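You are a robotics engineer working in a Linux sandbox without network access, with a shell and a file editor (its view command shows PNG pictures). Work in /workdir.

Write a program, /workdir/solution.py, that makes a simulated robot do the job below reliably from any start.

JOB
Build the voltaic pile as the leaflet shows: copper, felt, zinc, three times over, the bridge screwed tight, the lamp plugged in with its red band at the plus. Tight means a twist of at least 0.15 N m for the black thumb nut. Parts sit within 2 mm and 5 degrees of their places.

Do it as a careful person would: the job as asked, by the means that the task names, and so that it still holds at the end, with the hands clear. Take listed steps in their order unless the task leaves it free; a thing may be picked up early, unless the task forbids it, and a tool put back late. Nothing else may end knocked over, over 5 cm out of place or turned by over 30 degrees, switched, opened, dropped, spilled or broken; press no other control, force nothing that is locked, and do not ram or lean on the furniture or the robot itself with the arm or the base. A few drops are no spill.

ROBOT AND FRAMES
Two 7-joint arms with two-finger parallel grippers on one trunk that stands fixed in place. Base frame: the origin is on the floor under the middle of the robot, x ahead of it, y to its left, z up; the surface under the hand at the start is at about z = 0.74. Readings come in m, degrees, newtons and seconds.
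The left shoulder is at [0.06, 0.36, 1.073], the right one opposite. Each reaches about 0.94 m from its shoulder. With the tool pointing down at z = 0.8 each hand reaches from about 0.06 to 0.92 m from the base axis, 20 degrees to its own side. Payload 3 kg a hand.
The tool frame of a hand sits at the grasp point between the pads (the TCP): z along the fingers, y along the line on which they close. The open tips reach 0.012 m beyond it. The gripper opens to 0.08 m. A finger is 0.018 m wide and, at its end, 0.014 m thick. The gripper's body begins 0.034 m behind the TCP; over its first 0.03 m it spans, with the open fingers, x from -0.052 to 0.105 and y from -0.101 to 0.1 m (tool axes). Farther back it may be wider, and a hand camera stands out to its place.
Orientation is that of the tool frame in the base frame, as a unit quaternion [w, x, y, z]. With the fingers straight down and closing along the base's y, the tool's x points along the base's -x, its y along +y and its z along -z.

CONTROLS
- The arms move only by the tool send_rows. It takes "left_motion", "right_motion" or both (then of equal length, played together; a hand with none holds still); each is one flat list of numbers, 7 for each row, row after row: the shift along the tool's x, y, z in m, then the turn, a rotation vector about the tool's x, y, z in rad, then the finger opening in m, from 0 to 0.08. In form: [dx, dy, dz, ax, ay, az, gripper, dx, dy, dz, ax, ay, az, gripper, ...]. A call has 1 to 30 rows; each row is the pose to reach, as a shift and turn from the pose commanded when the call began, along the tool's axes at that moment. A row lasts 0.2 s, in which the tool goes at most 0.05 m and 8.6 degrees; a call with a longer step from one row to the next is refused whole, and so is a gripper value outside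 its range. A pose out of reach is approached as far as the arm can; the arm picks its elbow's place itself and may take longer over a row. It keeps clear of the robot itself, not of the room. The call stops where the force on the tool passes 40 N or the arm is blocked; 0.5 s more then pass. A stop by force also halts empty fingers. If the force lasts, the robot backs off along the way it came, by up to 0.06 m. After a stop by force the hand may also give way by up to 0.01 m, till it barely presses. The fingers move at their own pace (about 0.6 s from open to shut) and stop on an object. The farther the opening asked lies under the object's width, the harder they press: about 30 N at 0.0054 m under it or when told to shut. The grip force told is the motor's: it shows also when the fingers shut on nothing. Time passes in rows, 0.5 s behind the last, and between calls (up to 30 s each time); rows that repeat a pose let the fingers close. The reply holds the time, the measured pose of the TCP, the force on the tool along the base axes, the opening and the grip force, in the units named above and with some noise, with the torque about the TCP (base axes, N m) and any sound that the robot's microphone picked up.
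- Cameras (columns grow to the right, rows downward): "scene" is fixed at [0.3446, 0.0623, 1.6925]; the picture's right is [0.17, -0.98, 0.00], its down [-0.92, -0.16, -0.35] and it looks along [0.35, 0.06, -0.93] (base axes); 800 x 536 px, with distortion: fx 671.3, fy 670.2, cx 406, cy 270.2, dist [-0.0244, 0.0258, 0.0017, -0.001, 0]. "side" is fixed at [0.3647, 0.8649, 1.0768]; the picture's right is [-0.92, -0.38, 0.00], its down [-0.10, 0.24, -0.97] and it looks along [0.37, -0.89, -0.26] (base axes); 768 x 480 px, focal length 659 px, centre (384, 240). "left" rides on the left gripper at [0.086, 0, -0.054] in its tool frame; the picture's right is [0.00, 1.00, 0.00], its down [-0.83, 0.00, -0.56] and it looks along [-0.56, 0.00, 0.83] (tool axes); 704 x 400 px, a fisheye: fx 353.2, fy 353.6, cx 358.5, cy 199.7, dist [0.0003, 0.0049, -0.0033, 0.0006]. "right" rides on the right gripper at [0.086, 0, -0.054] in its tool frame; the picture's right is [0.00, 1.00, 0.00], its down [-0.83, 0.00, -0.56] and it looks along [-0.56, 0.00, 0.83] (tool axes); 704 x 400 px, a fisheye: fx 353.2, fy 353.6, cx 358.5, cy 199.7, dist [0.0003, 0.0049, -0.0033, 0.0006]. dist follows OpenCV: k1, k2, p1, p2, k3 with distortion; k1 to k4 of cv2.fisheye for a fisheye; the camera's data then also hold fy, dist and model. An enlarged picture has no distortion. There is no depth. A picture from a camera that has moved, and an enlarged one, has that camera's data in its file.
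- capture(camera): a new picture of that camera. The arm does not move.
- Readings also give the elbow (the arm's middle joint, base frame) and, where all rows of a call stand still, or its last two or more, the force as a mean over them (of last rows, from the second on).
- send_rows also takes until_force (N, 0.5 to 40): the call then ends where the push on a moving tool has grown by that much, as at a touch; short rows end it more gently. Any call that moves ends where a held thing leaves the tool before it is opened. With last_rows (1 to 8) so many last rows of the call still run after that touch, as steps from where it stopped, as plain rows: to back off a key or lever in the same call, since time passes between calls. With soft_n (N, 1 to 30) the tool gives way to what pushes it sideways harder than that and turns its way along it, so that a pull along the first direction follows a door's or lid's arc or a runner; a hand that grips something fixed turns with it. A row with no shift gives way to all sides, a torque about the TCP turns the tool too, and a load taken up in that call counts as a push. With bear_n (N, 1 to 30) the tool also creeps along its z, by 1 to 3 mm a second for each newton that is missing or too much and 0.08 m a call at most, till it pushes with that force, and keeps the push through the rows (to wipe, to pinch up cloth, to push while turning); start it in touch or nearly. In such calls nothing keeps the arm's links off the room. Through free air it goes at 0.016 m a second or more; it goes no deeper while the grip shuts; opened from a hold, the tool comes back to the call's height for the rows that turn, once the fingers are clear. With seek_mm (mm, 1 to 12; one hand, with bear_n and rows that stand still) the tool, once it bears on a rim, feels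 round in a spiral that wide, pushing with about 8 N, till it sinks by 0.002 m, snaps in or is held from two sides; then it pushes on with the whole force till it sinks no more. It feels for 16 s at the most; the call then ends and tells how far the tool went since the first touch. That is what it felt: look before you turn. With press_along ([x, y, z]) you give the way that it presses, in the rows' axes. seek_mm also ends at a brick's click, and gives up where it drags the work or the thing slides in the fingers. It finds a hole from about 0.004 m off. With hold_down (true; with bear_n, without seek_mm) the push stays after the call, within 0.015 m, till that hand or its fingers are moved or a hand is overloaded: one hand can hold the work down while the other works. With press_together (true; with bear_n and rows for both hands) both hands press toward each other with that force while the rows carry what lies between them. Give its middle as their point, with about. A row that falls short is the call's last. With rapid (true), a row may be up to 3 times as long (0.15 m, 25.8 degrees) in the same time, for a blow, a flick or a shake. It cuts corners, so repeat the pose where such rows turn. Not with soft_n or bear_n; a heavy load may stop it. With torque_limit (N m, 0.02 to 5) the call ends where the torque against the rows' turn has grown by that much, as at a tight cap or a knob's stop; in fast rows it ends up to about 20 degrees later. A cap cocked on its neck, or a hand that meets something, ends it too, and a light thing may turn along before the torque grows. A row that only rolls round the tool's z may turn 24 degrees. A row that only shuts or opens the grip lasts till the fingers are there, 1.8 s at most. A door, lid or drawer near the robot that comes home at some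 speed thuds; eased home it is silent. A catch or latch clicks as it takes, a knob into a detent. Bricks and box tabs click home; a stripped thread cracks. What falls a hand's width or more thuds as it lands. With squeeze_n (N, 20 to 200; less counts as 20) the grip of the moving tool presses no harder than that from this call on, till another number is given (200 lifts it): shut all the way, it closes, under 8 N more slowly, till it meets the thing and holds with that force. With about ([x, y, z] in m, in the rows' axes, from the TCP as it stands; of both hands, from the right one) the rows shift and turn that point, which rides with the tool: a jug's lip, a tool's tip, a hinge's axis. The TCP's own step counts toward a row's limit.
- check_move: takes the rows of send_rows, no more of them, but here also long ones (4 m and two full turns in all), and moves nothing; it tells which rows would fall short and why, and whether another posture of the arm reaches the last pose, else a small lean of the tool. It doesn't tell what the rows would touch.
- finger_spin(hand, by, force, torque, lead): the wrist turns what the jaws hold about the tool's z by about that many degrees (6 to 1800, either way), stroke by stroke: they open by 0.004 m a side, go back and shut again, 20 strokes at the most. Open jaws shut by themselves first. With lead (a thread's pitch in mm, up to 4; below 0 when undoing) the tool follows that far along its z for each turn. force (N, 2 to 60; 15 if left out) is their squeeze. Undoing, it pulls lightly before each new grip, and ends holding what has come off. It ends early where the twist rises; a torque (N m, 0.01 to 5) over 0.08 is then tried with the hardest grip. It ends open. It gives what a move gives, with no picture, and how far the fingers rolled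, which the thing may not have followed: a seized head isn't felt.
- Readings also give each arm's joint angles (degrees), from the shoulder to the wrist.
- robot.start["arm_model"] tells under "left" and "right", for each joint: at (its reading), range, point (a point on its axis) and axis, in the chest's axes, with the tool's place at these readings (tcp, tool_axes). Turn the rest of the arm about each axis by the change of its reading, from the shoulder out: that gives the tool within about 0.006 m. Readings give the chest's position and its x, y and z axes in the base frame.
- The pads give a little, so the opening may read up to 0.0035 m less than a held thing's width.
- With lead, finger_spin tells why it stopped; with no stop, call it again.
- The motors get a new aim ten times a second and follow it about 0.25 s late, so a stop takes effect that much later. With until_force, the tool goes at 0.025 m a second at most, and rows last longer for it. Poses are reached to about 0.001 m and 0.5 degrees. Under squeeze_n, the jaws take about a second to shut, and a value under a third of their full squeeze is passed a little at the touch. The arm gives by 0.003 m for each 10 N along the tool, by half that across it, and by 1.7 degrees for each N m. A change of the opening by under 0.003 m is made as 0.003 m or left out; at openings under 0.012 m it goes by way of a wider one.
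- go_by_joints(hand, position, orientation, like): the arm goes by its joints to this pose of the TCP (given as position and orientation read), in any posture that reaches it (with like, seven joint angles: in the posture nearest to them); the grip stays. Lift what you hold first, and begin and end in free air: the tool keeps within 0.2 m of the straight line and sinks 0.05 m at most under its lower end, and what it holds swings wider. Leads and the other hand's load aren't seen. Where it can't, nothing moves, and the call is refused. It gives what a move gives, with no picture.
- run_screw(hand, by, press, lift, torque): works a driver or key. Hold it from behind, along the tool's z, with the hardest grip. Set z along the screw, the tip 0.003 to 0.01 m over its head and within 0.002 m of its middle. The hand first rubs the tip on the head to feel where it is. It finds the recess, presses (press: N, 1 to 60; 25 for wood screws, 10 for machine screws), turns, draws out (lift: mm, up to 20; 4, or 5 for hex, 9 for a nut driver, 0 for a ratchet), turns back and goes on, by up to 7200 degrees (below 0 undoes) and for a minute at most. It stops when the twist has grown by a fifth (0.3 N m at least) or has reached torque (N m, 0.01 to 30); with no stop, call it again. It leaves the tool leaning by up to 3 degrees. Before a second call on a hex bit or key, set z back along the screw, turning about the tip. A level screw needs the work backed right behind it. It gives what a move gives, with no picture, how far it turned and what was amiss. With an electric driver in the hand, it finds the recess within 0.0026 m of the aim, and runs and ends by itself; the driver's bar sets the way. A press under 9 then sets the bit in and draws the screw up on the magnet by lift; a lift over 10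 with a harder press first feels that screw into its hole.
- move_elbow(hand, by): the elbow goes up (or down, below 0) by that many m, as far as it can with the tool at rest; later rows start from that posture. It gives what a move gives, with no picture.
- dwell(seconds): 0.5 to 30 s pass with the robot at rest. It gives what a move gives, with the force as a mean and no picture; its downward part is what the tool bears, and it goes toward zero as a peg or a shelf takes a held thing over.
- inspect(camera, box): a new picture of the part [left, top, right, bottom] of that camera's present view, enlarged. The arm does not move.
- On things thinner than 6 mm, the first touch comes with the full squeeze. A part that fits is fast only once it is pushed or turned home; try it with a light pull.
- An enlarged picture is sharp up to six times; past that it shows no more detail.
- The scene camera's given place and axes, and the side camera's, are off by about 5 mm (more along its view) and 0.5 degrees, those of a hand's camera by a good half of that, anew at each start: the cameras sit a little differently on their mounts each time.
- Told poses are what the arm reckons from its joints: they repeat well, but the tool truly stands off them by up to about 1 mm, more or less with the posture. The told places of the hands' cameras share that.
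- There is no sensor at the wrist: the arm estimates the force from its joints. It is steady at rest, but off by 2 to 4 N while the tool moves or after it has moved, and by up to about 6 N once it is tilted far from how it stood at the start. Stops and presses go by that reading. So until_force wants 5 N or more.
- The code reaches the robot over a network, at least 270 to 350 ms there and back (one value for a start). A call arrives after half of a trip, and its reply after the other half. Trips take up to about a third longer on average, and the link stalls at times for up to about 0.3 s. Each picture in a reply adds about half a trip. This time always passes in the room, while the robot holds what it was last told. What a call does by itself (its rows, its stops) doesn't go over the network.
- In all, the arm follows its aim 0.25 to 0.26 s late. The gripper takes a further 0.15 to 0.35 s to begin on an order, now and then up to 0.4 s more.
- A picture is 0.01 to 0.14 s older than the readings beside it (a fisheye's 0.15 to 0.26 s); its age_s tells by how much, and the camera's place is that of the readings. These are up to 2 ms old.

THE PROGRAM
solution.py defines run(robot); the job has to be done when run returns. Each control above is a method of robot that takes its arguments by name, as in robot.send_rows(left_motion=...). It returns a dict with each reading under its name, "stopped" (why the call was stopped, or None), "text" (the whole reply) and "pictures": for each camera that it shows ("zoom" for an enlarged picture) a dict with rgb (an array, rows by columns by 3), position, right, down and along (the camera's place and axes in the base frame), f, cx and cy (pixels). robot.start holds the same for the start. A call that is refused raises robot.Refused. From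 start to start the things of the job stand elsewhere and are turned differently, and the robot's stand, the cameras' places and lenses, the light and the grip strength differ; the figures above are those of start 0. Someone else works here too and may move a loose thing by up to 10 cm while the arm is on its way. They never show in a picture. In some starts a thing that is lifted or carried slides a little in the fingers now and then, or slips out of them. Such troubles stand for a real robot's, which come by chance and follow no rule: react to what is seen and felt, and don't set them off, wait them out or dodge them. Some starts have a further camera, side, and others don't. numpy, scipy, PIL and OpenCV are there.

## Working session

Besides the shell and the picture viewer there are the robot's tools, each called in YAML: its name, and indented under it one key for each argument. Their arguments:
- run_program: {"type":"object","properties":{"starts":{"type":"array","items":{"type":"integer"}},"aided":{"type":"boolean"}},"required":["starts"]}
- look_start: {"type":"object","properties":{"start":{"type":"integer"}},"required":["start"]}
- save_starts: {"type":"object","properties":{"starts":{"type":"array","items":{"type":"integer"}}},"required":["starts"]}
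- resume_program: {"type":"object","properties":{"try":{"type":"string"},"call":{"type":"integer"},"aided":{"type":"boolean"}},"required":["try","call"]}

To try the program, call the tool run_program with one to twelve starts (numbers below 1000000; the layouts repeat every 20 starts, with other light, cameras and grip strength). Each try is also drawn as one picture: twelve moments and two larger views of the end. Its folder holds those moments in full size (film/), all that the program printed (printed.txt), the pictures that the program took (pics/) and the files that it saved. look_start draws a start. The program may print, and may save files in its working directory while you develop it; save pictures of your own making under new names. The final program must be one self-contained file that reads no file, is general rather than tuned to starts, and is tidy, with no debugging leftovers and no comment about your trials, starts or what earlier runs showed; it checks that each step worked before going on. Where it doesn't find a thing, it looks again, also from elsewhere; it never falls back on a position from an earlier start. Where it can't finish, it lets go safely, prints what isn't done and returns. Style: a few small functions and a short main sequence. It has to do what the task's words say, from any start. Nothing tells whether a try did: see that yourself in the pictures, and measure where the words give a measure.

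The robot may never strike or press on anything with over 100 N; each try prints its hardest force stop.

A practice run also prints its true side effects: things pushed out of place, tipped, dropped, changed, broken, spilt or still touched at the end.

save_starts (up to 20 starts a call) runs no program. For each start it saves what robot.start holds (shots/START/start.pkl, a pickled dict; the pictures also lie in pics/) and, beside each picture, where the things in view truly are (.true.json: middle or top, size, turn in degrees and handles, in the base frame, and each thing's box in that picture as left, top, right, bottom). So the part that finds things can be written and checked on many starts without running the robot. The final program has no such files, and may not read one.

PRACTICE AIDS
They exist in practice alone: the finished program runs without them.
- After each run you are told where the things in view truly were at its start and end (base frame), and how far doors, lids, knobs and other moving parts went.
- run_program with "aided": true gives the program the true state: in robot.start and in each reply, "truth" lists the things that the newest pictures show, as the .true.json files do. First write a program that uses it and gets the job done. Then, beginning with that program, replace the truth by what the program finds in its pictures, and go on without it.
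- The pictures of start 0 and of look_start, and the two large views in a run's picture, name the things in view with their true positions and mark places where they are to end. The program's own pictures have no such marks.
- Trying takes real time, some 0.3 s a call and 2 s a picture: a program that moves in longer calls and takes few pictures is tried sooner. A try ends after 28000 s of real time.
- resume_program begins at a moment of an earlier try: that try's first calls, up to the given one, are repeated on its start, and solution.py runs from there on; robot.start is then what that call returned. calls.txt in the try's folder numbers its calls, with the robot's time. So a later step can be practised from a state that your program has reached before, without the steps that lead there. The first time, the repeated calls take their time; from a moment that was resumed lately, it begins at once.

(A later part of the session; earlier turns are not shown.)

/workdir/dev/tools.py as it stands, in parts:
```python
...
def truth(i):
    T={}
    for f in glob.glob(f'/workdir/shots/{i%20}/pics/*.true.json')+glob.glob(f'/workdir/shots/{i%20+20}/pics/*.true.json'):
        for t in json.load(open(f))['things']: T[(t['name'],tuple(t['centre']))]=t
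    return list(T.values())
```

```bash
cd /workdir; ls; ls dev; cat dev/mk.sh; cat dev/p1_geometry.py dev/p2_models.py
```

```text
dev
pics
runs
shots
solution.py
start0
v
ba1.pkl
ba1.py
ba2.py
ba3.py
e1.py
e2.py
e3.py
ev1.py
fixR.pkl
lib0.py
mk.sh
p1_geometry.py
p2_models.py
p3_vision.py
prog.py
px.py
tools.py
vis0.py
#!/bin/bash
cd /workdir/dev; cat p[1-9]_*.py > prog.py
if [ -n "$1" ]; then cat prog.py "$@" > ../solution.py; fi
"""Builds the voltaic pile: nine discs, the bridge, two thumb nuts and the lamp plug.

Everything is found with the hand cameras, by fitting small models of the parts to the pictures.
Poses are 4 x 4 matrices in metres; the models are written in millimetres.
"""
from dataclasses import dataclass, field
from itertools import product

import cv2
import numpy as np
from scipy.ndimage import maximum_filter
from scipy.optimize import least_squares
from scipy.spatial.transform import Rotation

MM = 0.001
inv = np.linalg.inv


# ---------------------------------------------------------------- poses

def pose(position=(0, 0, 0), rotation=np.eye(3)):
    T = np.eye(4)
    T[:3, :3], T[:3, 3] = rotation, position
    return T


def shift(x=0, y=0, z=0):
    """A shift in millimetres."""
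    return pose(np.array([x, y, z]) * MM)


def turn(axis, degrees):
    return pose(rotation=Rotation.from_euler(axis, degrees, degrees=True).as_matrix())


def nudge(T, steps, axes=np.eye(3)):
    """T shifted (mm) and turned (degrees) about its own origin; steps holds six numbers or rows of six."""
    steps = np.asarray(steps, float)
    out = np.tile(T, steps.shape[:-1] + (1, 1))
    out[..., :3, 3] += steps[..., :3] @ axes.T * MM
    out[..., :3, :3] = Rotation.from_rotvec(steps[..., 3:] @ axes.T, degrees=True).as_matrix() @ T[:3, :3]
    return out


def carry(T, points):
    """Points moved by a pose, or by each of a stack of poses."""
    return points @ np.swapaxes(T[..., :3, :3], -1, -2) + T[..., None, :3, 3]


def unit(v):
    return v / (np.linalg.norm(v, axis=-1, keepdims=True) + 1e-12)


def angle(a, b):
    return np.degrees(np.arccos(np.clip(np.dot(a, b), -1, 1)))


def apart(A, B):
    """The level distance between two poses."""
    return np.hypot(*(A[:2, 3] - B[:2, 3]))


def heading(T):
    """The turn about the vertical, told by the pose's y axis."""
    return np.degrees(np.arctan2(-T[0, 1], T[1, 1]))


def level(T):
    return pose(T[:3, 3]) @ turn("z", heading(T))


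# ---------------------------------------------------------------- models of the things
# An edge row: point, tangent, a normal that must face the camera, one that must face away,
# the colour by which the inside differs (zero: any), and an outward offset for rounded edges.
# A paint row: point, normal, area and colour class.

ANY, LIGHTER, REDDER = np.zeros(3), np.ones(3) / 1.7, np.array([0.8, -0.4, -0.4])
DARK, PALE, BLUE, COPPER, BRASS, RED = range(6)
X, Y, Z = np.eye(3)

POST_X, STUD_X, SOCKET_X = -62, 12, 78   # along the stand, whose origin is the middle of its top
PLATE_TOP, POST_TOP = 4, 59
STAND_TOP, BOARD_TOP, PEG_TOP, HOLDER_TOP = 20, 8, 17, 26   # over the table
PIN = 14


def line(a, b, colour=ANY, radius=0, front=ANY, back=ANY, gap=1.5):
    a, b = np.array(a, float), np.array(b, float)
    n = max(2, int(np.linalg.norm(b - a) / gap))
    points = a + (b - a) * (np.arange(n)[:, None] + 0.5) / n
    return np.hstack([points * MM, np.tile([*unit(b - a), *front, *back, *colour, radius * MM], (n, 1))])


def rod(a, b, radius, colour=ANY, gap=1.5):
    return np.vstack([line(a, b, colour, radius, gap=gap), line(b, a, colour, radius, gap=gap)])


def ring(centre, radius, colour=ANY, n=32, near_side=False):
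    a = np.arange(n) * 2 * np.pi / n
    out = np.column_stack([np.cos(a), np.sin(a), 0 * a])
    return np.hstack([(centre + radius * out) * MM, np.cross(Z, out), out * near_side, 0 * out,
                      np.tile([*colour, 0], (n, 1))])


def rectangle(x, y, z, colour=ANY, gap=2, far_side=False):
    corners = np.array([(-x, -y, z), (x, -y, z), (x, y, z), (-x, y, z), (-x, -y, z)])
    return np.vstack([line(a, b, colour, back=np.cross(unit(b - a), Z) * far_side, gap=gap)
                      for a, b in zip(corners, corners[1:])])


def wire(corners, colour):
    points = np.array([(x, y, 0.6) for x, y in corners])
    return np.vstack([rod(a + 3 * unit(b - a), b - 3 * unit(b - a), 0.7, colour, 2.5)
                      for a, b in zip(points, points[1:])])


def patch(centre, u, v, colour, gap=4.0, weight=1):
    """A painted rectangle with the half sides u and v; it faces along u x v."""
    nu, nv = (max(1, round(2 * np.linalg.norm(side) / gap)) for side in (u, v))
    normal = np.cross(u, v)
    return np.array([[*(centre + ((2 * i + 1) / nu - 1) * u + ((2 * j + 1) / nv - 1) * v) * MM, *unit(normal),
                      weight * 4 * np.linalg.norm(normal) / (nu * nv), colour]
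                     for i in range(nu) for j in range(nv)])


def round_patch(centre, inner, outer, colour, weight=1):
    rows = patch(np.array(centre, float), outer * X, outer * Y, colour, outer / 5, weight)
    radius = np.linalg.norm(rows[:, :3] / MM - centre, axis=1)
    return rows[(radius > inner) & (radius < outer)]


@dataclass
class Model:
    edges: np.ndarray
    paint: np.ndarray
    half: tuple                 # half the size of its body, mm
    seed: tuple                 # the colour class to look for, and half the width of that spot
    levels: tuple               # heights over the table at which its origin may rest
    symmetry: int = 360         # it is the same after a turn by so many degrees
    rests: tuple = (np.eye(4),)
    middle: np.ndarray = field(default_factory=lambda: np.zeros(3))


def disc_model(colour, thickness):
    edges = np.vstack([ring(thickness * Z, 21.4, n=64), ring(thickness * Z, 4.5), ring(0 * Z, 21.5, near_side=True)])
    return Model(edges, round_patch(thickness * Z, 5, 21.5, colour), (21.5, 21.5, thickness / 2), (colour, 21),
                 (PEG_TOP, 0, BOARD_TOP, STAND_TOP), 1, middle=thickness / 2 * Z)


def nut_model():
    edges = np.vstack([ring(14 * Z, 11.8, n=40), ring(14 * Z, 4.3, -LIGHTER, 40), rod(6 * Z, 12 * Z, 12.5, gap=1)])
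    paint = np.vstack([round_patch(14 * Z, 0, 12, DARK)] + [
        patch(12 * out + 9 * Z, 4.7 * np.cross(Z, out), 4.5 * Z, DARK)
        for out in (turn("z", a)[:3, 0] for a in range(0, 360, 45))])
    return Model(edges, paint, (12.5, 12.5, 7), (DARK, 13), (BOARD_TOP, 0, STAND_TOP), 1, middle=7 * Z)


def bridge_model():
    edges = np.vstack([rectangle(50.7, 10.75, 4), ring((-37, 0, 4), 4.75), ring((37, 0, 4), 4.75)])
    paint = patch(4 * Z, 50.7 * X, 10.75 * Y, BRASS)
    paint = paint[np.hypot(abs(paint[:, 0]) - 37 * MM, paint[:, 1]) > 5 * MM]
    return Model(edges, paint, (51, 11, 2), (BRASS, 25), (PEG_TOP, 0, BOARD_TOP, STAND_TOP), 180, middle=2 * Z)


def plug_model():
    """The origin lies between the roots of the pins, z points to the lamp and y to the red band."""
    half, middle, corner = np.array([10.1, 17.6, 11.0]), 11 * Z, 1.0
    edges, paint = [rod(23.5 * Z, 29 * Z, 4, REDDER, 1)], []
    faces = [sign * axis for axis in (X, Y, Z) for sign in (1, -1)]
    for front, back in product(faces, faces):
        along = np.cross(front, back)
        if along.any():
            centre, reach = middle + (front + back) * (half - corner), along * (half - 2 * corner)
            edges.append(line(centre - reach, centre + reach, ANY, corner, front, back))
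    for face in faces:
        u = np.roll(face, 1)
        paint.append(patch(middle + face * half, u * half, np.cross(face, u) * half, PALE, 3.5))
    paint = np.vstack(paint)
    band = (paint[:, 1] > 10.7 * MM) & (paint[:, 2] > 8.5 * MM)
    paint[band, 6], paint[band, 7] = 2 * paint[band, 6], RED
    for s in (1, -1):
        edges += [rod((0, 9.5 * s, -1.5), (0, 9.5 * s, -12), 2, gap=1),
                  line(*[(10.3 * s, 10.7, 21), (10.3 * s, 10.7, 9.5)][::s], REDDER, front=s * X, gap=1),
                  line(*[(10.3 * s, 11.5, 8.5), (10.3 * s, 17, 8.5)][::s], REDDER, front=s * X, gap=1)]
    edges += [line((-9, 10.7, 22.2), (9, 10.7, 22.2), REDDER, front=Z),
              line((9, 17.8, 8.5), (-9, 17.8, 8.5), REDDER, front=Y)]
    lamp = [patch(28 * Z + 3 * out, 3 * np.cross(Z, out), 4 * Z, RED, weight=2) for out in faces[:4]]
    lying = [shift(-11 * s, 0, 10.3) @ turn("y", 90 * s) for s in (1, -1)]
    return Model(np.vstack(edges), np.vstack([paint, *lamp]), (10.3, 17.8, 11), (RED, 6),
                 (0, BOARD_TOP, STAND_TOP), 360, tuple(lying), middle)


def stand_model():
    edges = [wire([(-61.1, 18.3), (-55.6, 45), (50, 45), (70.2, 15.7)], REDDER),
             wire([(21.9, -9), (40.1, -30), (60, -28), (70.4, -15.6)], LIGHTER),
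             rectangle(109.65, 59.7, -2.5, -LIGHTER, 6, far_side=True),
             rod((POST_X, 0, 25), (POST_X, 0, 52), 4.05, gap=2)]
    edges += [ring((SOCKET_X, y, 0), 3.3, LIGHTER, 16) for y in (-9.5, 9.5)]
    edges += [rod((77.65, 34.5, 0) + 3 * arm, (77.65, 34.5, 0) + 8 * arm, 2, REDDER) for arm in (X, Y, -X, -Y)]
    edges += [rod((x, -45.5, 0), (x, -51.5, 0), 0.85, LIGHTER) for x in (-36.4, -28.5, -16.7, -2.6, 4.8, 7.8, 14.4)]
    edges += [rod((a, y, 0), (b, y, 0), 0.7, LIGHTER) for a, b, y in (
        (-35, -31.5, -51.5), (-31.5, -25.5, -45), (9, 12.5, -51.5), (15.5, 19.5, -51.5), (15.5, 19.5, -45))]
    top = patch(0 * Z, 110 * X, 60 * Y, DARK, 10)
    paint = [top[np.hypot(top[:, 0] - POST_X * MM, top[:, 1]) > 18 * MM],
             patch(np.array([78, 34.5, 0]), 2 * X, 8 * Y, RED, weight=10),
             patch(np.array([78, 34.5, 0]), 8 * X, 2 * Y, RED, weight=10),
             round_patch((POST_X, 0, PLATE_TOP), 5, 17, BRASS, 2)]
    return Model(np.vstack(edges), np.vstack(paint), (110, 60, 10), (DARK, 70), (STAND_TOP,), middle=-10 * Z)


def holder_model():
    """The wooden block that takes the plug's pins; the origin is the middle of its top."""
    edges = np.vstack([rectangle(14.8, 21.8, 0)] + [ring((0, y, 0), 3.3, -LIGHTER) for y in (-9.5, 9.5)])
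    return Model(edges, None, (15, 22, 9), None, (HOLDER_TOP,), 180, middle=-9 * Z)


MODELS = {"copper": disc_model(COPPER, 4), "felt": disc_model(BLUE, 6), "zinc": disc_model(PALE, 4),
          "bridge": bridge_model(), "nut": nut_model(), "plug": plug_model(),
          "stand": stand_model(), "holder": holder_model()}
```

```bash
cd /workdir; cat dev/p3_vision.py; cat dev/ev1.py; cat dev/lib0.py dev/tools.py
```

```text
# ---------------------------------------------------------------- seeing

def tones(rgb):
    """Lightness, redness and yellowness."""
    q = np.log(np.maximum(rgb, 0) + 6)
    return q.mean(-1), q[..., 0] - q[..., 1], (q[..., 0] + q[..., 1]) / 2 - q[..., 2]


def ramp(value, low, high):
    return np.clip((value - low) / (high - low), 0, 1)


class View:
    """A picture of a hand camera. fix corrects the camera's told pose; wood is the table's tint in it."""

    def __init__(self, picture, fix, wood=None):
        axes = np.column_stack([picture["right"], picture["down"], picture["along"]])
        self.told = pose(picture["position"], Rotation.from_matrix(axes).as_matrix())
        self.pose = self.told @ fix
        self.focal = np.array([picture["f"], picture.get("fy", picture["f"])])
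        self.centre = np.array([picture["cx"], picture["cy"]]) - 0.25
        self.fisheye = [*picture["dist"][::-1], 1] if picture.get("model") == "fisheye" else None
        self.image = cv2.GaussianBlur(picture["rgb"].astype(np.float32), (0, 0), 0.7)
        self.size = np.array(self.image.shape[1::-1])
        light, red, yellow = tones(self.image)
        self.wood = wood or (np.median(red[:230, 100:-100]), np.median(yellow[:230, 100:-100]))
        red, yellow = red - self.wood[0], yellow - self.wood[1]
        wooden = (abs(red - 0.05) < 0.12) & (abs(yellow - 0.08) < 0.17)
        light = light - np.median(light[wooden] if wooden.any() else light)
        grey = ramp(yellow, -0.1, -0.2) * ramp(yellow, -0.7, -0.55) * ramp(red, 0.05, -0.05)
        glare = ramp(self.image[..., 0], 235, 250) * ramp(light, 0.1, 0.2) * ramp(yellow, -0.12, -0.02)
        brass, scarlet = ramp(yellow - red, 0.25, 0.45), ramp(red - yellow, 0.1, 0.3) * ramp(red, 0.1, 0.25)
        copper = np.maximum(ramp(red + yellow, 0.38, 0.5), glare) * (1 - brass) * (1 - scarlet)
        self.colours = np.stack([grey * ramp(light, -0.15, -0.35), grey * ramp(light, -0.7, -0.5),
                                 ramp(yellow, -0.55, -0.7), copper, np.maximum(brass, 0.6 * glare), scarlet])

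    def project(self, points):
        c = (points - self.pose[:3, 3]) @ self.pose[:3, :3]
        if self.fisheye is None:
            scale = 1 / np.maximum(c[..., 2], MM)
        else:
            r = np.hypot(c[..., 0], c[..., 1]) + 1e-12
            theta = np.arctan2(r, c[..., 2])
            scale = theta * np.polyval(self.fisheye, theta ** 2) / r
        return c[..., :2] * scale[..., None] * self.focal + self.centre

    def inside(self, pixels, margin=3):
        return ((pixels > margin) & (pixels < self.size - 1 - margin)).all(-1)

    def colour_at(self, colour, points):
        """How much the points look like that colour class, from 0 to 1; 0.4 out of view."""
        pixels = self.project(points)
        col, row = np.moveaxis(np.clip(pixels + 0.5, 0, self.size - 1).astype(int), -1, 0)
        return np.where(self.inside(pixels, 0), self.colours[colour, row, col], 0.4)


def paint_match(view, model, poses):
    """For each pose: the area that has the model's colours less the area that hasn't, and the share that has."""
    points = carry(poses, model.paint[:, :3])
    to_eye = view.pose[:3, 3] - points
    facing = np.sum(model.paint[:, 3:6] @ np.swapaxes(poses[..., :3, :3], -1, -2) * to_eye, -1)
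    area = model.paint[:, 6] * np.maximum(facing, 0) / np.linalg.norm(to_eye, axis=-1) ** 3
    right = np.sum(area * view.colour_at(model.paint[:, 7].astype(int), points), -1)
    return 2 * right - area.sum(-1), right / (area.sum(-1) + 1e-9)


def edge_points(view, edges, T):
    """Where the edges lie as the camera sees them, their outward directions, and which are visible."""
    R = T[:3, :3].T
    points = carry(T, edges[:, :3])
    to_eye = unit(view.pose[:3, 3] - points)
    outward = unit(np.cross(edges[:, 3:6] @ R, to_eye))
    visible = (np.sum(edges[:, 6:9] @ R * to_eye, 1) >= 0) & (np.sum(edges[:, 9:12] @ R * to_eye, 1) <= 0)
    return points + outward * edges[:, 15:], outward, visible


def seek_edges(view, edges, T, reach):
    """Looks across each edge, reach mm to both sides. Gives for the edges that it finds: their rows,
    the pixels found, the normals and the pixels per mm; and how many edges were in view."""
    points, outward, visible = edge_points(view, edges, T)
    pixels = view.project(points)
    visible &= view.inside(pixels)
    tangent = unit(view.project(points + edges[:, 3:6] @ T[:3, :3].T * MM) - pixels)
    normal = tangent[:, ::-1] * [1, -1]
    scale = np.sum(normal * (view.project(points + outward * MM) - pixels), 1)
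    normal, scale = normal * np.sign(scale)[:, None], np.abs(scale) + 1e-9
    n = int(np.clip(2 * reach * np.median(scale), 3, 120)) + 3
    across = np.arange(-n, n + 1) / 2
    strip = (pixels[:, None] + across[:, None] * normal[:, None]).astype(np.float32)
    profile = sum(cv2.remap(view.image, strip + np.float32(side * tangent[:, None]), None, cv2.INTER_CUBIC,
                            borderMode=cv2.BORDER_REPLICATE) for side in (-1.5, 0, 1.5)) / 3
    slope, colour, across = (profile[:, :-4] - profile[:, 4:]) / 2, edges[:, 12:15], across[3:-3]
    strength = np.where(colour.any(1)[:, None], np.einsum("nsc,nc->ns", slope, colour), np.linalg.norm(slope, axis=2))
    before, here, after = strength[:, :-2], strength[:, 1:-1], strength[:, 2:]
    peaks = np.where((here >= before) & (here > after) & (here > 3), here * np.exp(-(across / across[-1]) ** 2), 0)
    found = visible & peaks.any(1)
    best = peaks.argmax(1)[found]
    a, b, c = before[found, best], here[found, best], after[found, best]
    offset = across[best] + (a - c) / (a - 2 * b + c) / 4
    return edges[found], pixels[found] + offset[:, None] * normal[found], normal[found], scale[found], visible.sum()


def fit(view, model, start, spread, reaches=(3, 2, 1, 0.6), axes=np.eye(3)):
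    """Fits the model's edges to the picture. spread tells how far start may be off (mm and degrees, along axes).
    Gives the pose and the share of the edges in view that fit."""
    x, prior = np.zeros(6), 1 / np.square(spread)
    for reach in reaches:
        rows, pixels, normal, scale, in_view = seek_edges(view, model.edges, nudge(start, x, axes), reach)
        if len(rows) < 12:
            return start, 0.0

        def misses(step):
            seen = view.project(edge_points(view, rows, nudge(start, step, axes))[0])
            return np.sum((seen - pixels) * normal, 1) / scale

        noise = 0.1 + 0.3 / scale
        miss = misses(x)
        J = np.column_stack([(misses(x + 0.01 * e) - miss) / 0.01 for e in np.eye(6)])
        for _ in range(5):
            weight = 40 / len(rows) / noise ** 2 / (1 + (miss / np.maximum(noise, reach / 4)) ** 2)
            step = -np.linalg.solve(J.T * weight @ J + np.diag(prior), J.T @ (weight * miss) + prior * x)
            x, miss = x + step, miss + J @ step
    return nudge(start, x, axes), np.sum(abs(miss) < 0.2 + 0.4 / scale) / max(in_view, len(model.edges) / 8)


def seeds(view, model, table, around, radius):
    """Spots of the model's colour and size, as points at the height of its top."""
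    colour, size = model.seed
    gap = max(2, size / 10)
    span = np.arange(-radius - 3 * size * MM, radius + 3 * size * MM, gap * MM)
    grid = np.stack(np.broadcast_arrays(around[0] + span[:, None], around[1] + span,
                                        table + (model.levels[0] + model.middle[2] + model.half[2]) * MM), -1)
    plane = view.colour_at(colour, grid).astype(np.float32)
    spot = cv2.GaussianBlur(plane, (0, 0), 0.5 * size / gap) - cv2.GaussianBlur(plane, (0, 0), 1.3 * size / gap)
    peaks = (spot == maximum_filter(spot, int(2 * size / gap))) & (spot > 0.12)
    peaks &= view.inside(view.project(grid)) & (np.linalg.norm(grid[..., :2] - around[:2], axis=-1) < radius)
    return grid[peaks][np.argsort(-spot[peaks])[:8]]


def paint_fit(view, model, start, spread):
    """Moves the pose in shrinking random steps till the model covers its colours best."""
    random = np.random.default_rng(0)
    for scale in 0.75 ** np.arange(8):
        poses = nudge(start, np.vstack([np.zeros(6), random.normal(size=(80, 6)) * spread * scale]))
        start = poses[paint_match(view, model, poses)[0].argmax()]
    return start


def guesses(view, model, seed, table):
    """The likeliest poses of a thing at a seed, one for each way and height at which it may rest."""
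    size, eye = max(model.half), view.pose[:3, 3]
    offsets = np.linspace(-1, 1, 7) * (18 if model.seed[0] == RED else size / 4)
    yaws = range(0, model.symmetry, 12)
    found = []
    for height, rest in product(model.levels, model.rests):
        lift = (height - model.levels[0]) * MM
        x, y, _ = seed + (seed - eye) * lift / (seed - eye)[2]
        steps = [(dx, dy, 0, 0, 0, yaw) for dx, dy, yaw in product(offsets, offsets, yaws)]
        poses = nudge(pose((x, y, table + height * MM)), steps) @ rest
        best = poses[paint_match(view, model, poses)[0].argmax()]
        found.append(paint_fit(view, model, best, np.array([1, 1, 0, 0, 0, 0]) * size / 8 + [0, 0, 0, 0, 0, 4]))
    return found


def detect(view, kind, table, around, radius):
    """The things of a kind in the picture, within radius of a point: a list of (pose, quality), the best first."""
    model, found = MODELS[kind], []
    for seed in seeds(view, model, table, around, radius):
        for guess in guesses(view, model, seed, table):
            if paint_match(view, model, guess)[1] > 0.5:
                T, share = fit(view, model, guess, (5, 5, 4, 2, 2, 5) if kind != "plug" else (5, 5, 4, 12, 12, 8))
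                found.append((T, share * paint_match(view, model, T)[1]))
    kept = []
    for T, quality in sorted(found, key=lambda item: -item[1]):
        if quality > 0.2 and all(apart(T, other) > 2 * min(model.half[:2]) * MM for other, _ in kept):
            kept.append((T, quality))
    return kept


import sys,time,collections
from tools import *
import prog as P
from prog import np
KN={'copper':'copper disc','felt':'felt disc','zinc':'zinc disc','bridge':'brass bridge','nut':'black thumb nut','plug':'lamp plug','stand':'pile stand'}
good=collections.defaultdict(list);bad=collections.defaultdict(list);tm=collections.Counter()
kinds=sys.argv[3:] or KN
for i in range(int(sys.argv[1]),int(sys.argv[2])):
    s=pickle.load(open(f'../shots/{i}/start.pkl','rb'));TT=truth(i)
    for h in('left','right'):
        v=P.View(s['pictures'][h],np.eye(4))
        for k in kinds:
            t0=time.time();D=P.detect(v,k,.74,np.array([.65,v.pose[1,3],0]),.36);tm[k]+=time.time()-t0
            tr=[np.array(t['centre']) for t in TT if t['name']==KN[k]]
            used=set()
            for T,q in D:
                c=P.carry(T,P.MODELS[k].middle[None]*1e-3)[0]; d=[np.hypot(*(c-t)[:2]) for t in tr]
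                if min(d)<.016: good[k].append(q); used.add(int(np.argmin(d)))
                else: bad[k].append((round(q,2),i,h[0],c[:2].round(2).tolist()))
            for j,t in enumerate(tr):
                u=v.project(t); m=45 if k=='stand' else 22
                if j not in used and 100<u[0]<610 and m<u[1]<285-m and np.hypot(t[0]-.65,t[1]-v.pose[1,3])<.33: print('MISS',i,h,k,t,u.round())
np.set_printoptions(suppress=True,precision=2)
for k in kinds: print(k,len(good[k]),np.percentile(good[k],[0,5,20,50,100]),'t',round(tm[k],1),'bad',len(bad[k]),[(float(a),*b) for a,*b in sorted(bad[k])[::-1][:6]])
import pickle, numpy as np, cv2
from scipy.spatial.transform import Rotation as Rot
DOWN=np.diag([-1.,1,-1])
def rz(d): return Rot.from_euler('z',d,degrees=True).as_matrix()
def ry(d): return Rot.from_euler('y',d,degrees=True).as_matrix()
def ori(yaw,lean=0): return rz(yaw)@ry(lean)@DOWN   # lean>0: hand leans to +x (camera side up)
def project(p,P):
    P=np.atleast_2d(P)-p['position']; c=np.stack([P@p['right'],P@p['down'],P@p['along']],-1)
    xy=c[:,:2]/c[:,2:]; r=np.linalg.norm(xy,axis=1,keepdims=True)+1e-12
    if p.get('model')=='fisheye':
        t=np.arctan(r);k=p['dist']; xy=xy/r*t*(1+k[0]*t**2+k[1]*t**4+k[2]*t**6+k[3]*t**8)
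    elif p.get('model')=='radial':
        k=p['dist']; xy=xy*(1+k[0]*r**2+k[1]*r**4)
    return xy*[p['f'],p.get('fy',p['f'])]+[p['cx'],p['cy']]
class Bot:
    def __init__(s,robot):
        s.r=robot; s.st=dict(robot.start); s.grip={'left':.08,'right':.08}; s.log=[]; s.cams=dict(robot.start.get('pictures',{}))
    def pose(s,h):
        w,x,y,z=s.st[h+'_orientation']; return np.array(s.st[h+'_position']),Rot.from_quat([x,y,z,w]).as_matrix()
    def upd(s,r):
        s.st.update(r); return r
    def go(s,h,p=None,R=None,grip=None,step=.04,deg=8,hold=0,**kw):
        p0,R0=s.pose(h); p=p0 if p is None else np.array(p,float); R=R0 if R is None else R
        if grip is not None: s.grip[h]=grip
        d=R0.T@(p-p0); w=Rot.from_matrix(R0.T@R).as_rotvec()
        n=int(max(1,np.ceil(np.linalg.norm(d)/step),np.ceil(np.degrees(np.linalg.norm(w))/deg)))
        m=min(n,30-hold); rows=[]
        for i in list(range(1,m+1))+[m]*hold: rows+=[*(d*i/n),*(w*i/n),s.grip[h]]
        r=s.upd(s.r.send_rows(**{h+'_motion':[float(v) for v in rows]},**kw))
        if m<n and not r['stopped']: return s.go(h,p,R,None,step,deg,hold,**kw)
        if r['stopped']: print('STOP',r['stopped'])
        return r
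    def brief(s,h,tag=''):
        print(tag,h,s.st[h+'_position'],s.st[h+'_orientation'],'F',s.st[h+'_ft_force'],'T',s.st[h+'_ft_torque'],'o',s.st[h+'_opening'],s.st[h+'_grasp_force'])
    def zoom(s,cam,P,half,tag=''):
        c=dict(s.cams[cam])
        if cam in('left','right'):
            p,R=s.pose(cam); c['position']=p+R@[.086,0,-.054]; c['right']=R@[0,1,0]; c['down']=R@[-.828,0,-.561]; c['along']=R@[-.561,0,.828]
        u=project(c,np.array(P,float))[0]; H,W=c['rgb'].shape[:2]
        box=[max(0,u[0]-half),max(0,u[1]-half),min(W,u[0]+half),min(H,u[1]+half)]
        r=s.r.inspect(camera=cam,box=[int(b) for b in box]); s.keep(cam,r['pictures']['zoom'],r,tag); return r
    def cap(s,cam,tag=''):
        r=s.r.capture(camera=cam); s.keep(cam,r['pictures'][cam],r,tag); return r
    def keep(s,cam,pic,r,tag):
        s.log.append(dict(tag=tag,cam=cam,pic=pic,truth=r.get('truth'),st={k:v for k,v in s.st.items() if k not in('pictures','truth','text')}))
    def save(s): pickle.dump(s.log,open('log.pkl','wb'))
import cv2,numpy as np,pickle,glob,sys
def sheet(ims,cols,out='v/a.png',w=None):
    if w: ims=[cv2.resize(i,(w,int(i.shape[0]*w/i.shape[1])),interpolation=cv2.INTER_AREA if w<i.shape[1] else cv2.INTER_CUBIC) for i in ims]
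    H=max(i.shape[0] for i in ims);W=max(i.shape[1] for i in ims)
    ims=[cv2.copyMakeBorder(np.ascontiguousarray(i),0,H-i.shape[0],0,W-i.shape[1],cv2.BORDER_CONSTANT) for i in ims]
    while len(ims)%cols: ims.append(ims[0]*0)
    cv2.imwrite('/workdir/'+out,np.vstack([np.hstack(ims[i:i+cols]) for i in range(0,len(ims),cols)])[...,::-1])
def load(run):
    return pickle.load(open(glob.glob(f'/workdir/runs/{run}*/**/log.pkl',recursive=True)[0],'rb'))
from lib0 import project,rz,ry,Rot
def ortho(pic,O,R,xr,yr,res):
    xs=np.arange(xr[0],xr[1]+1e-9,res);ys=np.arange(yr[1],yr[0]-1e-9,-res)
    X,Y=np.meshgrid(xs,ys);P=np.array(O)+np.stack([X,Y,0*X],-1).reshape(-1,3)@R.T
    u=project(pic,P).reshape(*X.shape,2).astype('f4')
    return cv2.remap(pic['rgb'],u[...,0],u[...,1],cv2.INTER_CUBIC)
def grid(im,xr,yr,res,step=.01):
    im=im.copy()
    for x in np.arange(np.ceil(xr[0]/step-1e-6)*step,xr[1],step):
        c=int(round((x-xr[0])/res)); im[::4,c]=(0,255,255); cv2.putText(im,'%d'%round(x*1e3),(c+1,10),0,.35,(0,255,0))
    for y in np.arange(np.ceil(yr[0]/step-1e-6)*step,yr[1],step):
        r=min(int(round((yr[1]-y)/res)),len(im)-1); im[r,::4]=(0,255,255); cv2.putText(im,'%d'%round(y*1e3),(0,r-1),0,.35,(0,255,0))
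    return im
import json
def truth(i):
    T={}
    for f in glob.glob(f'/workdir/shots/{i%20}/pics/*.true.json')+glob.glob(f'/workdir/shots/{i%20+20}/pics/*.true.json'):
        for t in json.load(open(f))['things']: T[(t['name'],tuple(t['centre']))]=t
    return list(T.values())
```

View /workdir/start0/pics/000_scene.png

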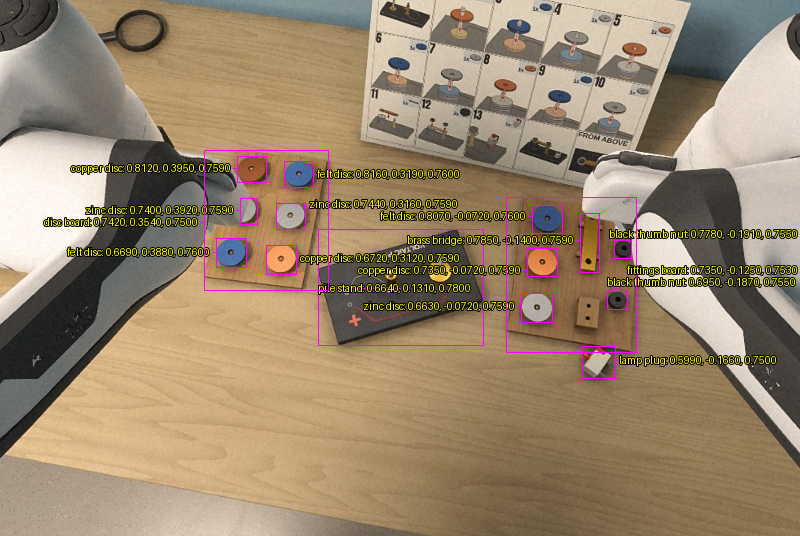

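View /workdir/start0/pics/000_right.png

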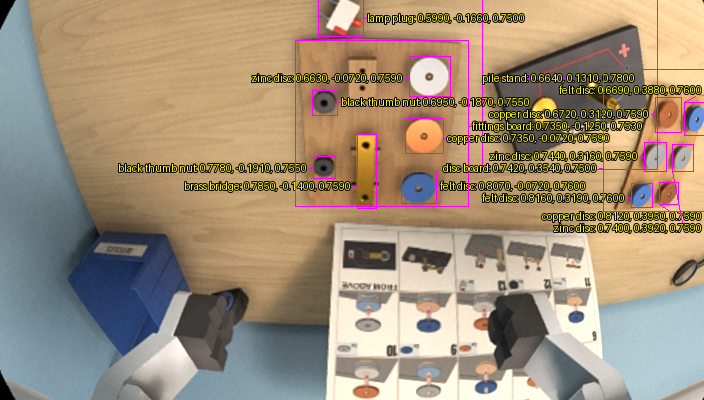

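View /workdir/start0/pics/000_side.png

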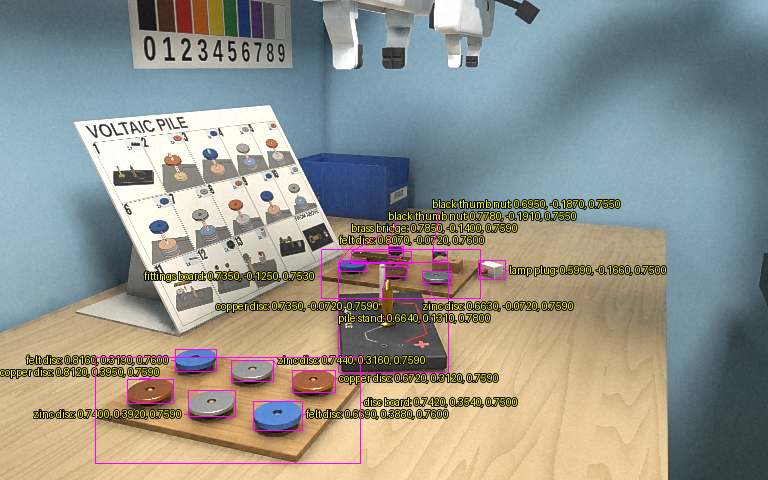

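```bash
cd /workdir; ls runs runs/* | head -60; python3 - <<'E'
import sys; sys.path.insert(0,'dev')
from tools import *
for t in truth(0): print(t)
E
cat dev/ba3.py | head -80
```

```text
runs:
002_start0
003_start0
004_start0
005_start0

runs/002_start0:
calls.txt
film
film.png
pics
printed.txt
solution.py

runs/003_start0:
calls.txt
film
film.png
log.pkl
pics
printed.txt
solution.py

runs/004_start0:
calls.txt
film
film.png
log.pkl
pics
printed.txt
solution.py

runs/005_start0:
calls.txt
film
film.png
log.pkl
pics
printed.txt
solution.py
{'name': 'pile stand', 'centre': [0.664, 0.131, 0.78], 'size': [0.22, 0.12, 0.079], 'yaw': 117.0, 'tilt': 0, 'foot_top_z': [0.74, 0.819], 'box': [114, 12, 306, 186]}
{'name': 'copper disc', 'centre': [0.812, 0.395, 0.759], 'size': [0.043, 0.043, 0.004], 'yaw': -87.0, 'tilt': 0, 'foot_top_z': [0.757, 0.761], 'box': [398, 200, 432, 228]}
{'name': 'felt disc', 'centre': [0.669, 0.388, 0.76], 'size': [0.043, 0.043, 0.006], 'yaw': -87.0, 'tilt': 0, 'foot_top_z': [0.757, 0.763], 'box': [400, 90, 440, 131]}
{'name': 'zinc disc', 'centre': [0.663, -0.072, 0.759], 'size': [0.043, 0.043, 0.004], 'yaw': -90.0, 'tilt': 0, 'foot_top_z': [0.757, 0.761], 'box': [66, 106, 93, 142]}
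{'name': 'copper disc', 'centre': [0.672, 0.312, 0.759], 'size': [0.043, 0.043, 0.004], 'yaw': -87.0, 'tilt': 0, 'foot_top_z': [0.757, 0.761], 'box': [332, 93, 371, 131]}
{'name': 'felt disc', 'centre': [0.807, -0.072, 0.76], 'size': [0.043, 0.043, 0.006], 'yaw': -90.0, 'tilt': 0, 'foot_top_z': [0.757, 0.763], 'box': [97, 196, 120, 221]}
{'name': 'zinc disc', 'centre': [0.744, 0.316, 0.759], 'size': [0.043, 0.043, 0.004], 'yaw': -87.0, 'tilt': 0, 'foot_top_z': [0.757, 0.761], 'box': [336, 151, 373, 186]}
{'name': 'copper disc', 'centre': [0.735, -0.072, 0.759], 'size': [0.043, 0.043, 0.004], 'yaw': -90.0, 'tilt': 0, 'foot_top_z': [0.757, 0.761], 'box': [82, 154, 106, 182]}
{'name': 'felt disc', 'centre': [0.816, 0.319, 0.76], 'size': [0.043, 0.043, 0.006], 'yaw': -87.0, 'tilt': 0, 'foot_top_z': [0.757, 0.763], 'box': [341, 203, 374, 231]}
{'name': 'zinc disc', 'centre': [0.74, 0.392, 0.759], 'size': [0.043, 0.043, 0.004], 'yaw': -87.0, 'tilt': 0, 'foot_top_z': [0.757, 0.761], 'box': [399, 150, 436, 183]}
{'name': 'brass bridge', 'centre': [0.785, -0.14, 0.759], 'size': [0.102, 0.022, 0.004], 'yaw': 0.0, 'tilt': 0, 'foot_top_z': [0.757, 0.761], 'box': [60, 168, 92, 223]}
{'name': 'black thumb nut', 'centre': [0.778, -0.191, 0.755], 'size': [0.025, 0.025, 0.014], 'yaw': 160.0, 'tilt': 0, 'foot_top_z': [0.748, 0.762], 'box': [50, 185, 63, 201]}
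{'name': 'black thumb nut', 'centre': [0.695, -0.187, 0.755], 'size': [0.025, 0.025, 0.014], 'yaw': -34.0, 'tilt': 0, 'foot_top_z': [0.748, 0.762], 'box': [33, 139, 48, 159]}
{'name': 'lamp plug', 'centre': [0.599, -0.166, 0.75], 'size': [0.021, 0.036, 0.047], 'yaw': 176.0, 'tilt': 90, 'foot_top_z': [0.74, 0.761], 'box': [19, 72, 47, 109]}
{'name': 'fittings board', 'centre': [0.735, -0.125, 0.753], 'size': [0.18, 0.22, 0.026], 'yaw': -90.0, 'tilt': 0, 'foot_top_z': [0.74, 0.766], 'box': [16, 83, 145, 224]}
{'name': 'disc board', 'centre': [0.742, 0.354, 0.75], 'size': [0.15, 0.22, 0.02], 'yaw': -87.0, 'tilt': 0, 'foot_top_z': [0.74, 0.76], 'box': [315, 72, 454, 234]}
from tools import *
from vis0 import *
np.set_printoptions(suppress=True,precision=2)
fix=pickle.load(open('fixR.pkl','rb'));L=load('004');ims=[]
def ba(idx,c,yaw,G,model,show=2):
    V=[View(L[i]['pic']) for i in idx];names=list(G);k=4+len(G)
    x0=np.r_[np.zeros(4),list(G.values()),np.zeros(3*len(V))];x=x0.copy();pri=np.r_[np.ones(4)/10,np.ones(len(G))/1,np.ones(3*len(V))/.1]
    def unpack(x): return pose(np.array(c)+x[:3]*MM,rz(yaw+x[3])),dict(zip(names,x[4:k])),x[k:].reshape(-1,3)
    for reach in(2,1.5,1,.5,.3,.3):
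        T,g,D=unpack(x);E=[];m=model(g)
        for v,d in zip(V,D): v.T=pose(d*MM)@v.told@fix; E.append(edges(v,m,T,reach,2))
        def res(x):
            T,g,D=unpack(x); r=[];m=model(g)
            for v,d,(ok,q,nn,sc,vis) in zip(V,D,E):
                C=pose(d*MM)@v.told@fix
                r.append(np.sum((v.project(place(m[ok],T,C[:3,3])[0],C)-q[ok])*nn[ok],1))
            return np.concatenate(r)
        x,r,sd=irls(res,x,x0,pri,max(.6,reach*2),6)
    T,g,D=unpack(x);print(np.median(abs(r)).round(2),T[:3,3]*1e3,x[3].round(1),{k:round(float(v),2) for k,v in g.items()},np.abs(D).max().round(2))
    ims.extend(draw(v,model(g),T,z=None) for v in V[:show])
disc=lambda g:np.vstack([ring((0,0,0),g['R']),ring((0,0,0),g['r'],-LIGHT,24)])
ba([6,7,8],[.663,-.072,.761],0,dict(R=21,r=4.5),disc,1)
ba([9,10],[.807,-.072,.763],0,dict(R=21,r=4.5),disc,1)
ba([14,15,16,17],[.695,-.187,.762],0,dict(R=11.5,r=4),lambda g:np.vstack([ring((0,0,0),g['R']),ring((0,0,0),g['r'],-LIGHT,24)]),1)
def rect(x,y,z,w=ANY,n=12,e=1): return np.vstack([line((-x+e,-y,z),(x-e,-y,z),w,n=n),line((x,-y+e,z),(x,y-e,z),w,n=n),line((x-e,y,z),(-x+e,y,z),w,n=n),line((-x,y-e,z),(-x,-y+e,z),w,n=n)])
ba([11,12,13],[.785,-.1395,.761],0,dict(x=50.7,y=10.8,h=37,r=4.9),lambda g:np.vstack([rect(g['x'],g['y'],0,n=20)]+[ring((s*g['h'],0,0),g['r'],ANY,24) for s in(-1,1)]),1)
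ba([18,19,20,21],[.666,-.144,.766],0,dict(x=22,y=14.8,h=9.5,r=3.2),lambda g:np.vstack([rect(g['x'],g['y'],0,n=20)]+[ring((s*g['h'],0,0),g['r'],-LIGHT,24) for s in(-1,1)]),1)
sheet(ims,5,w=360)
```

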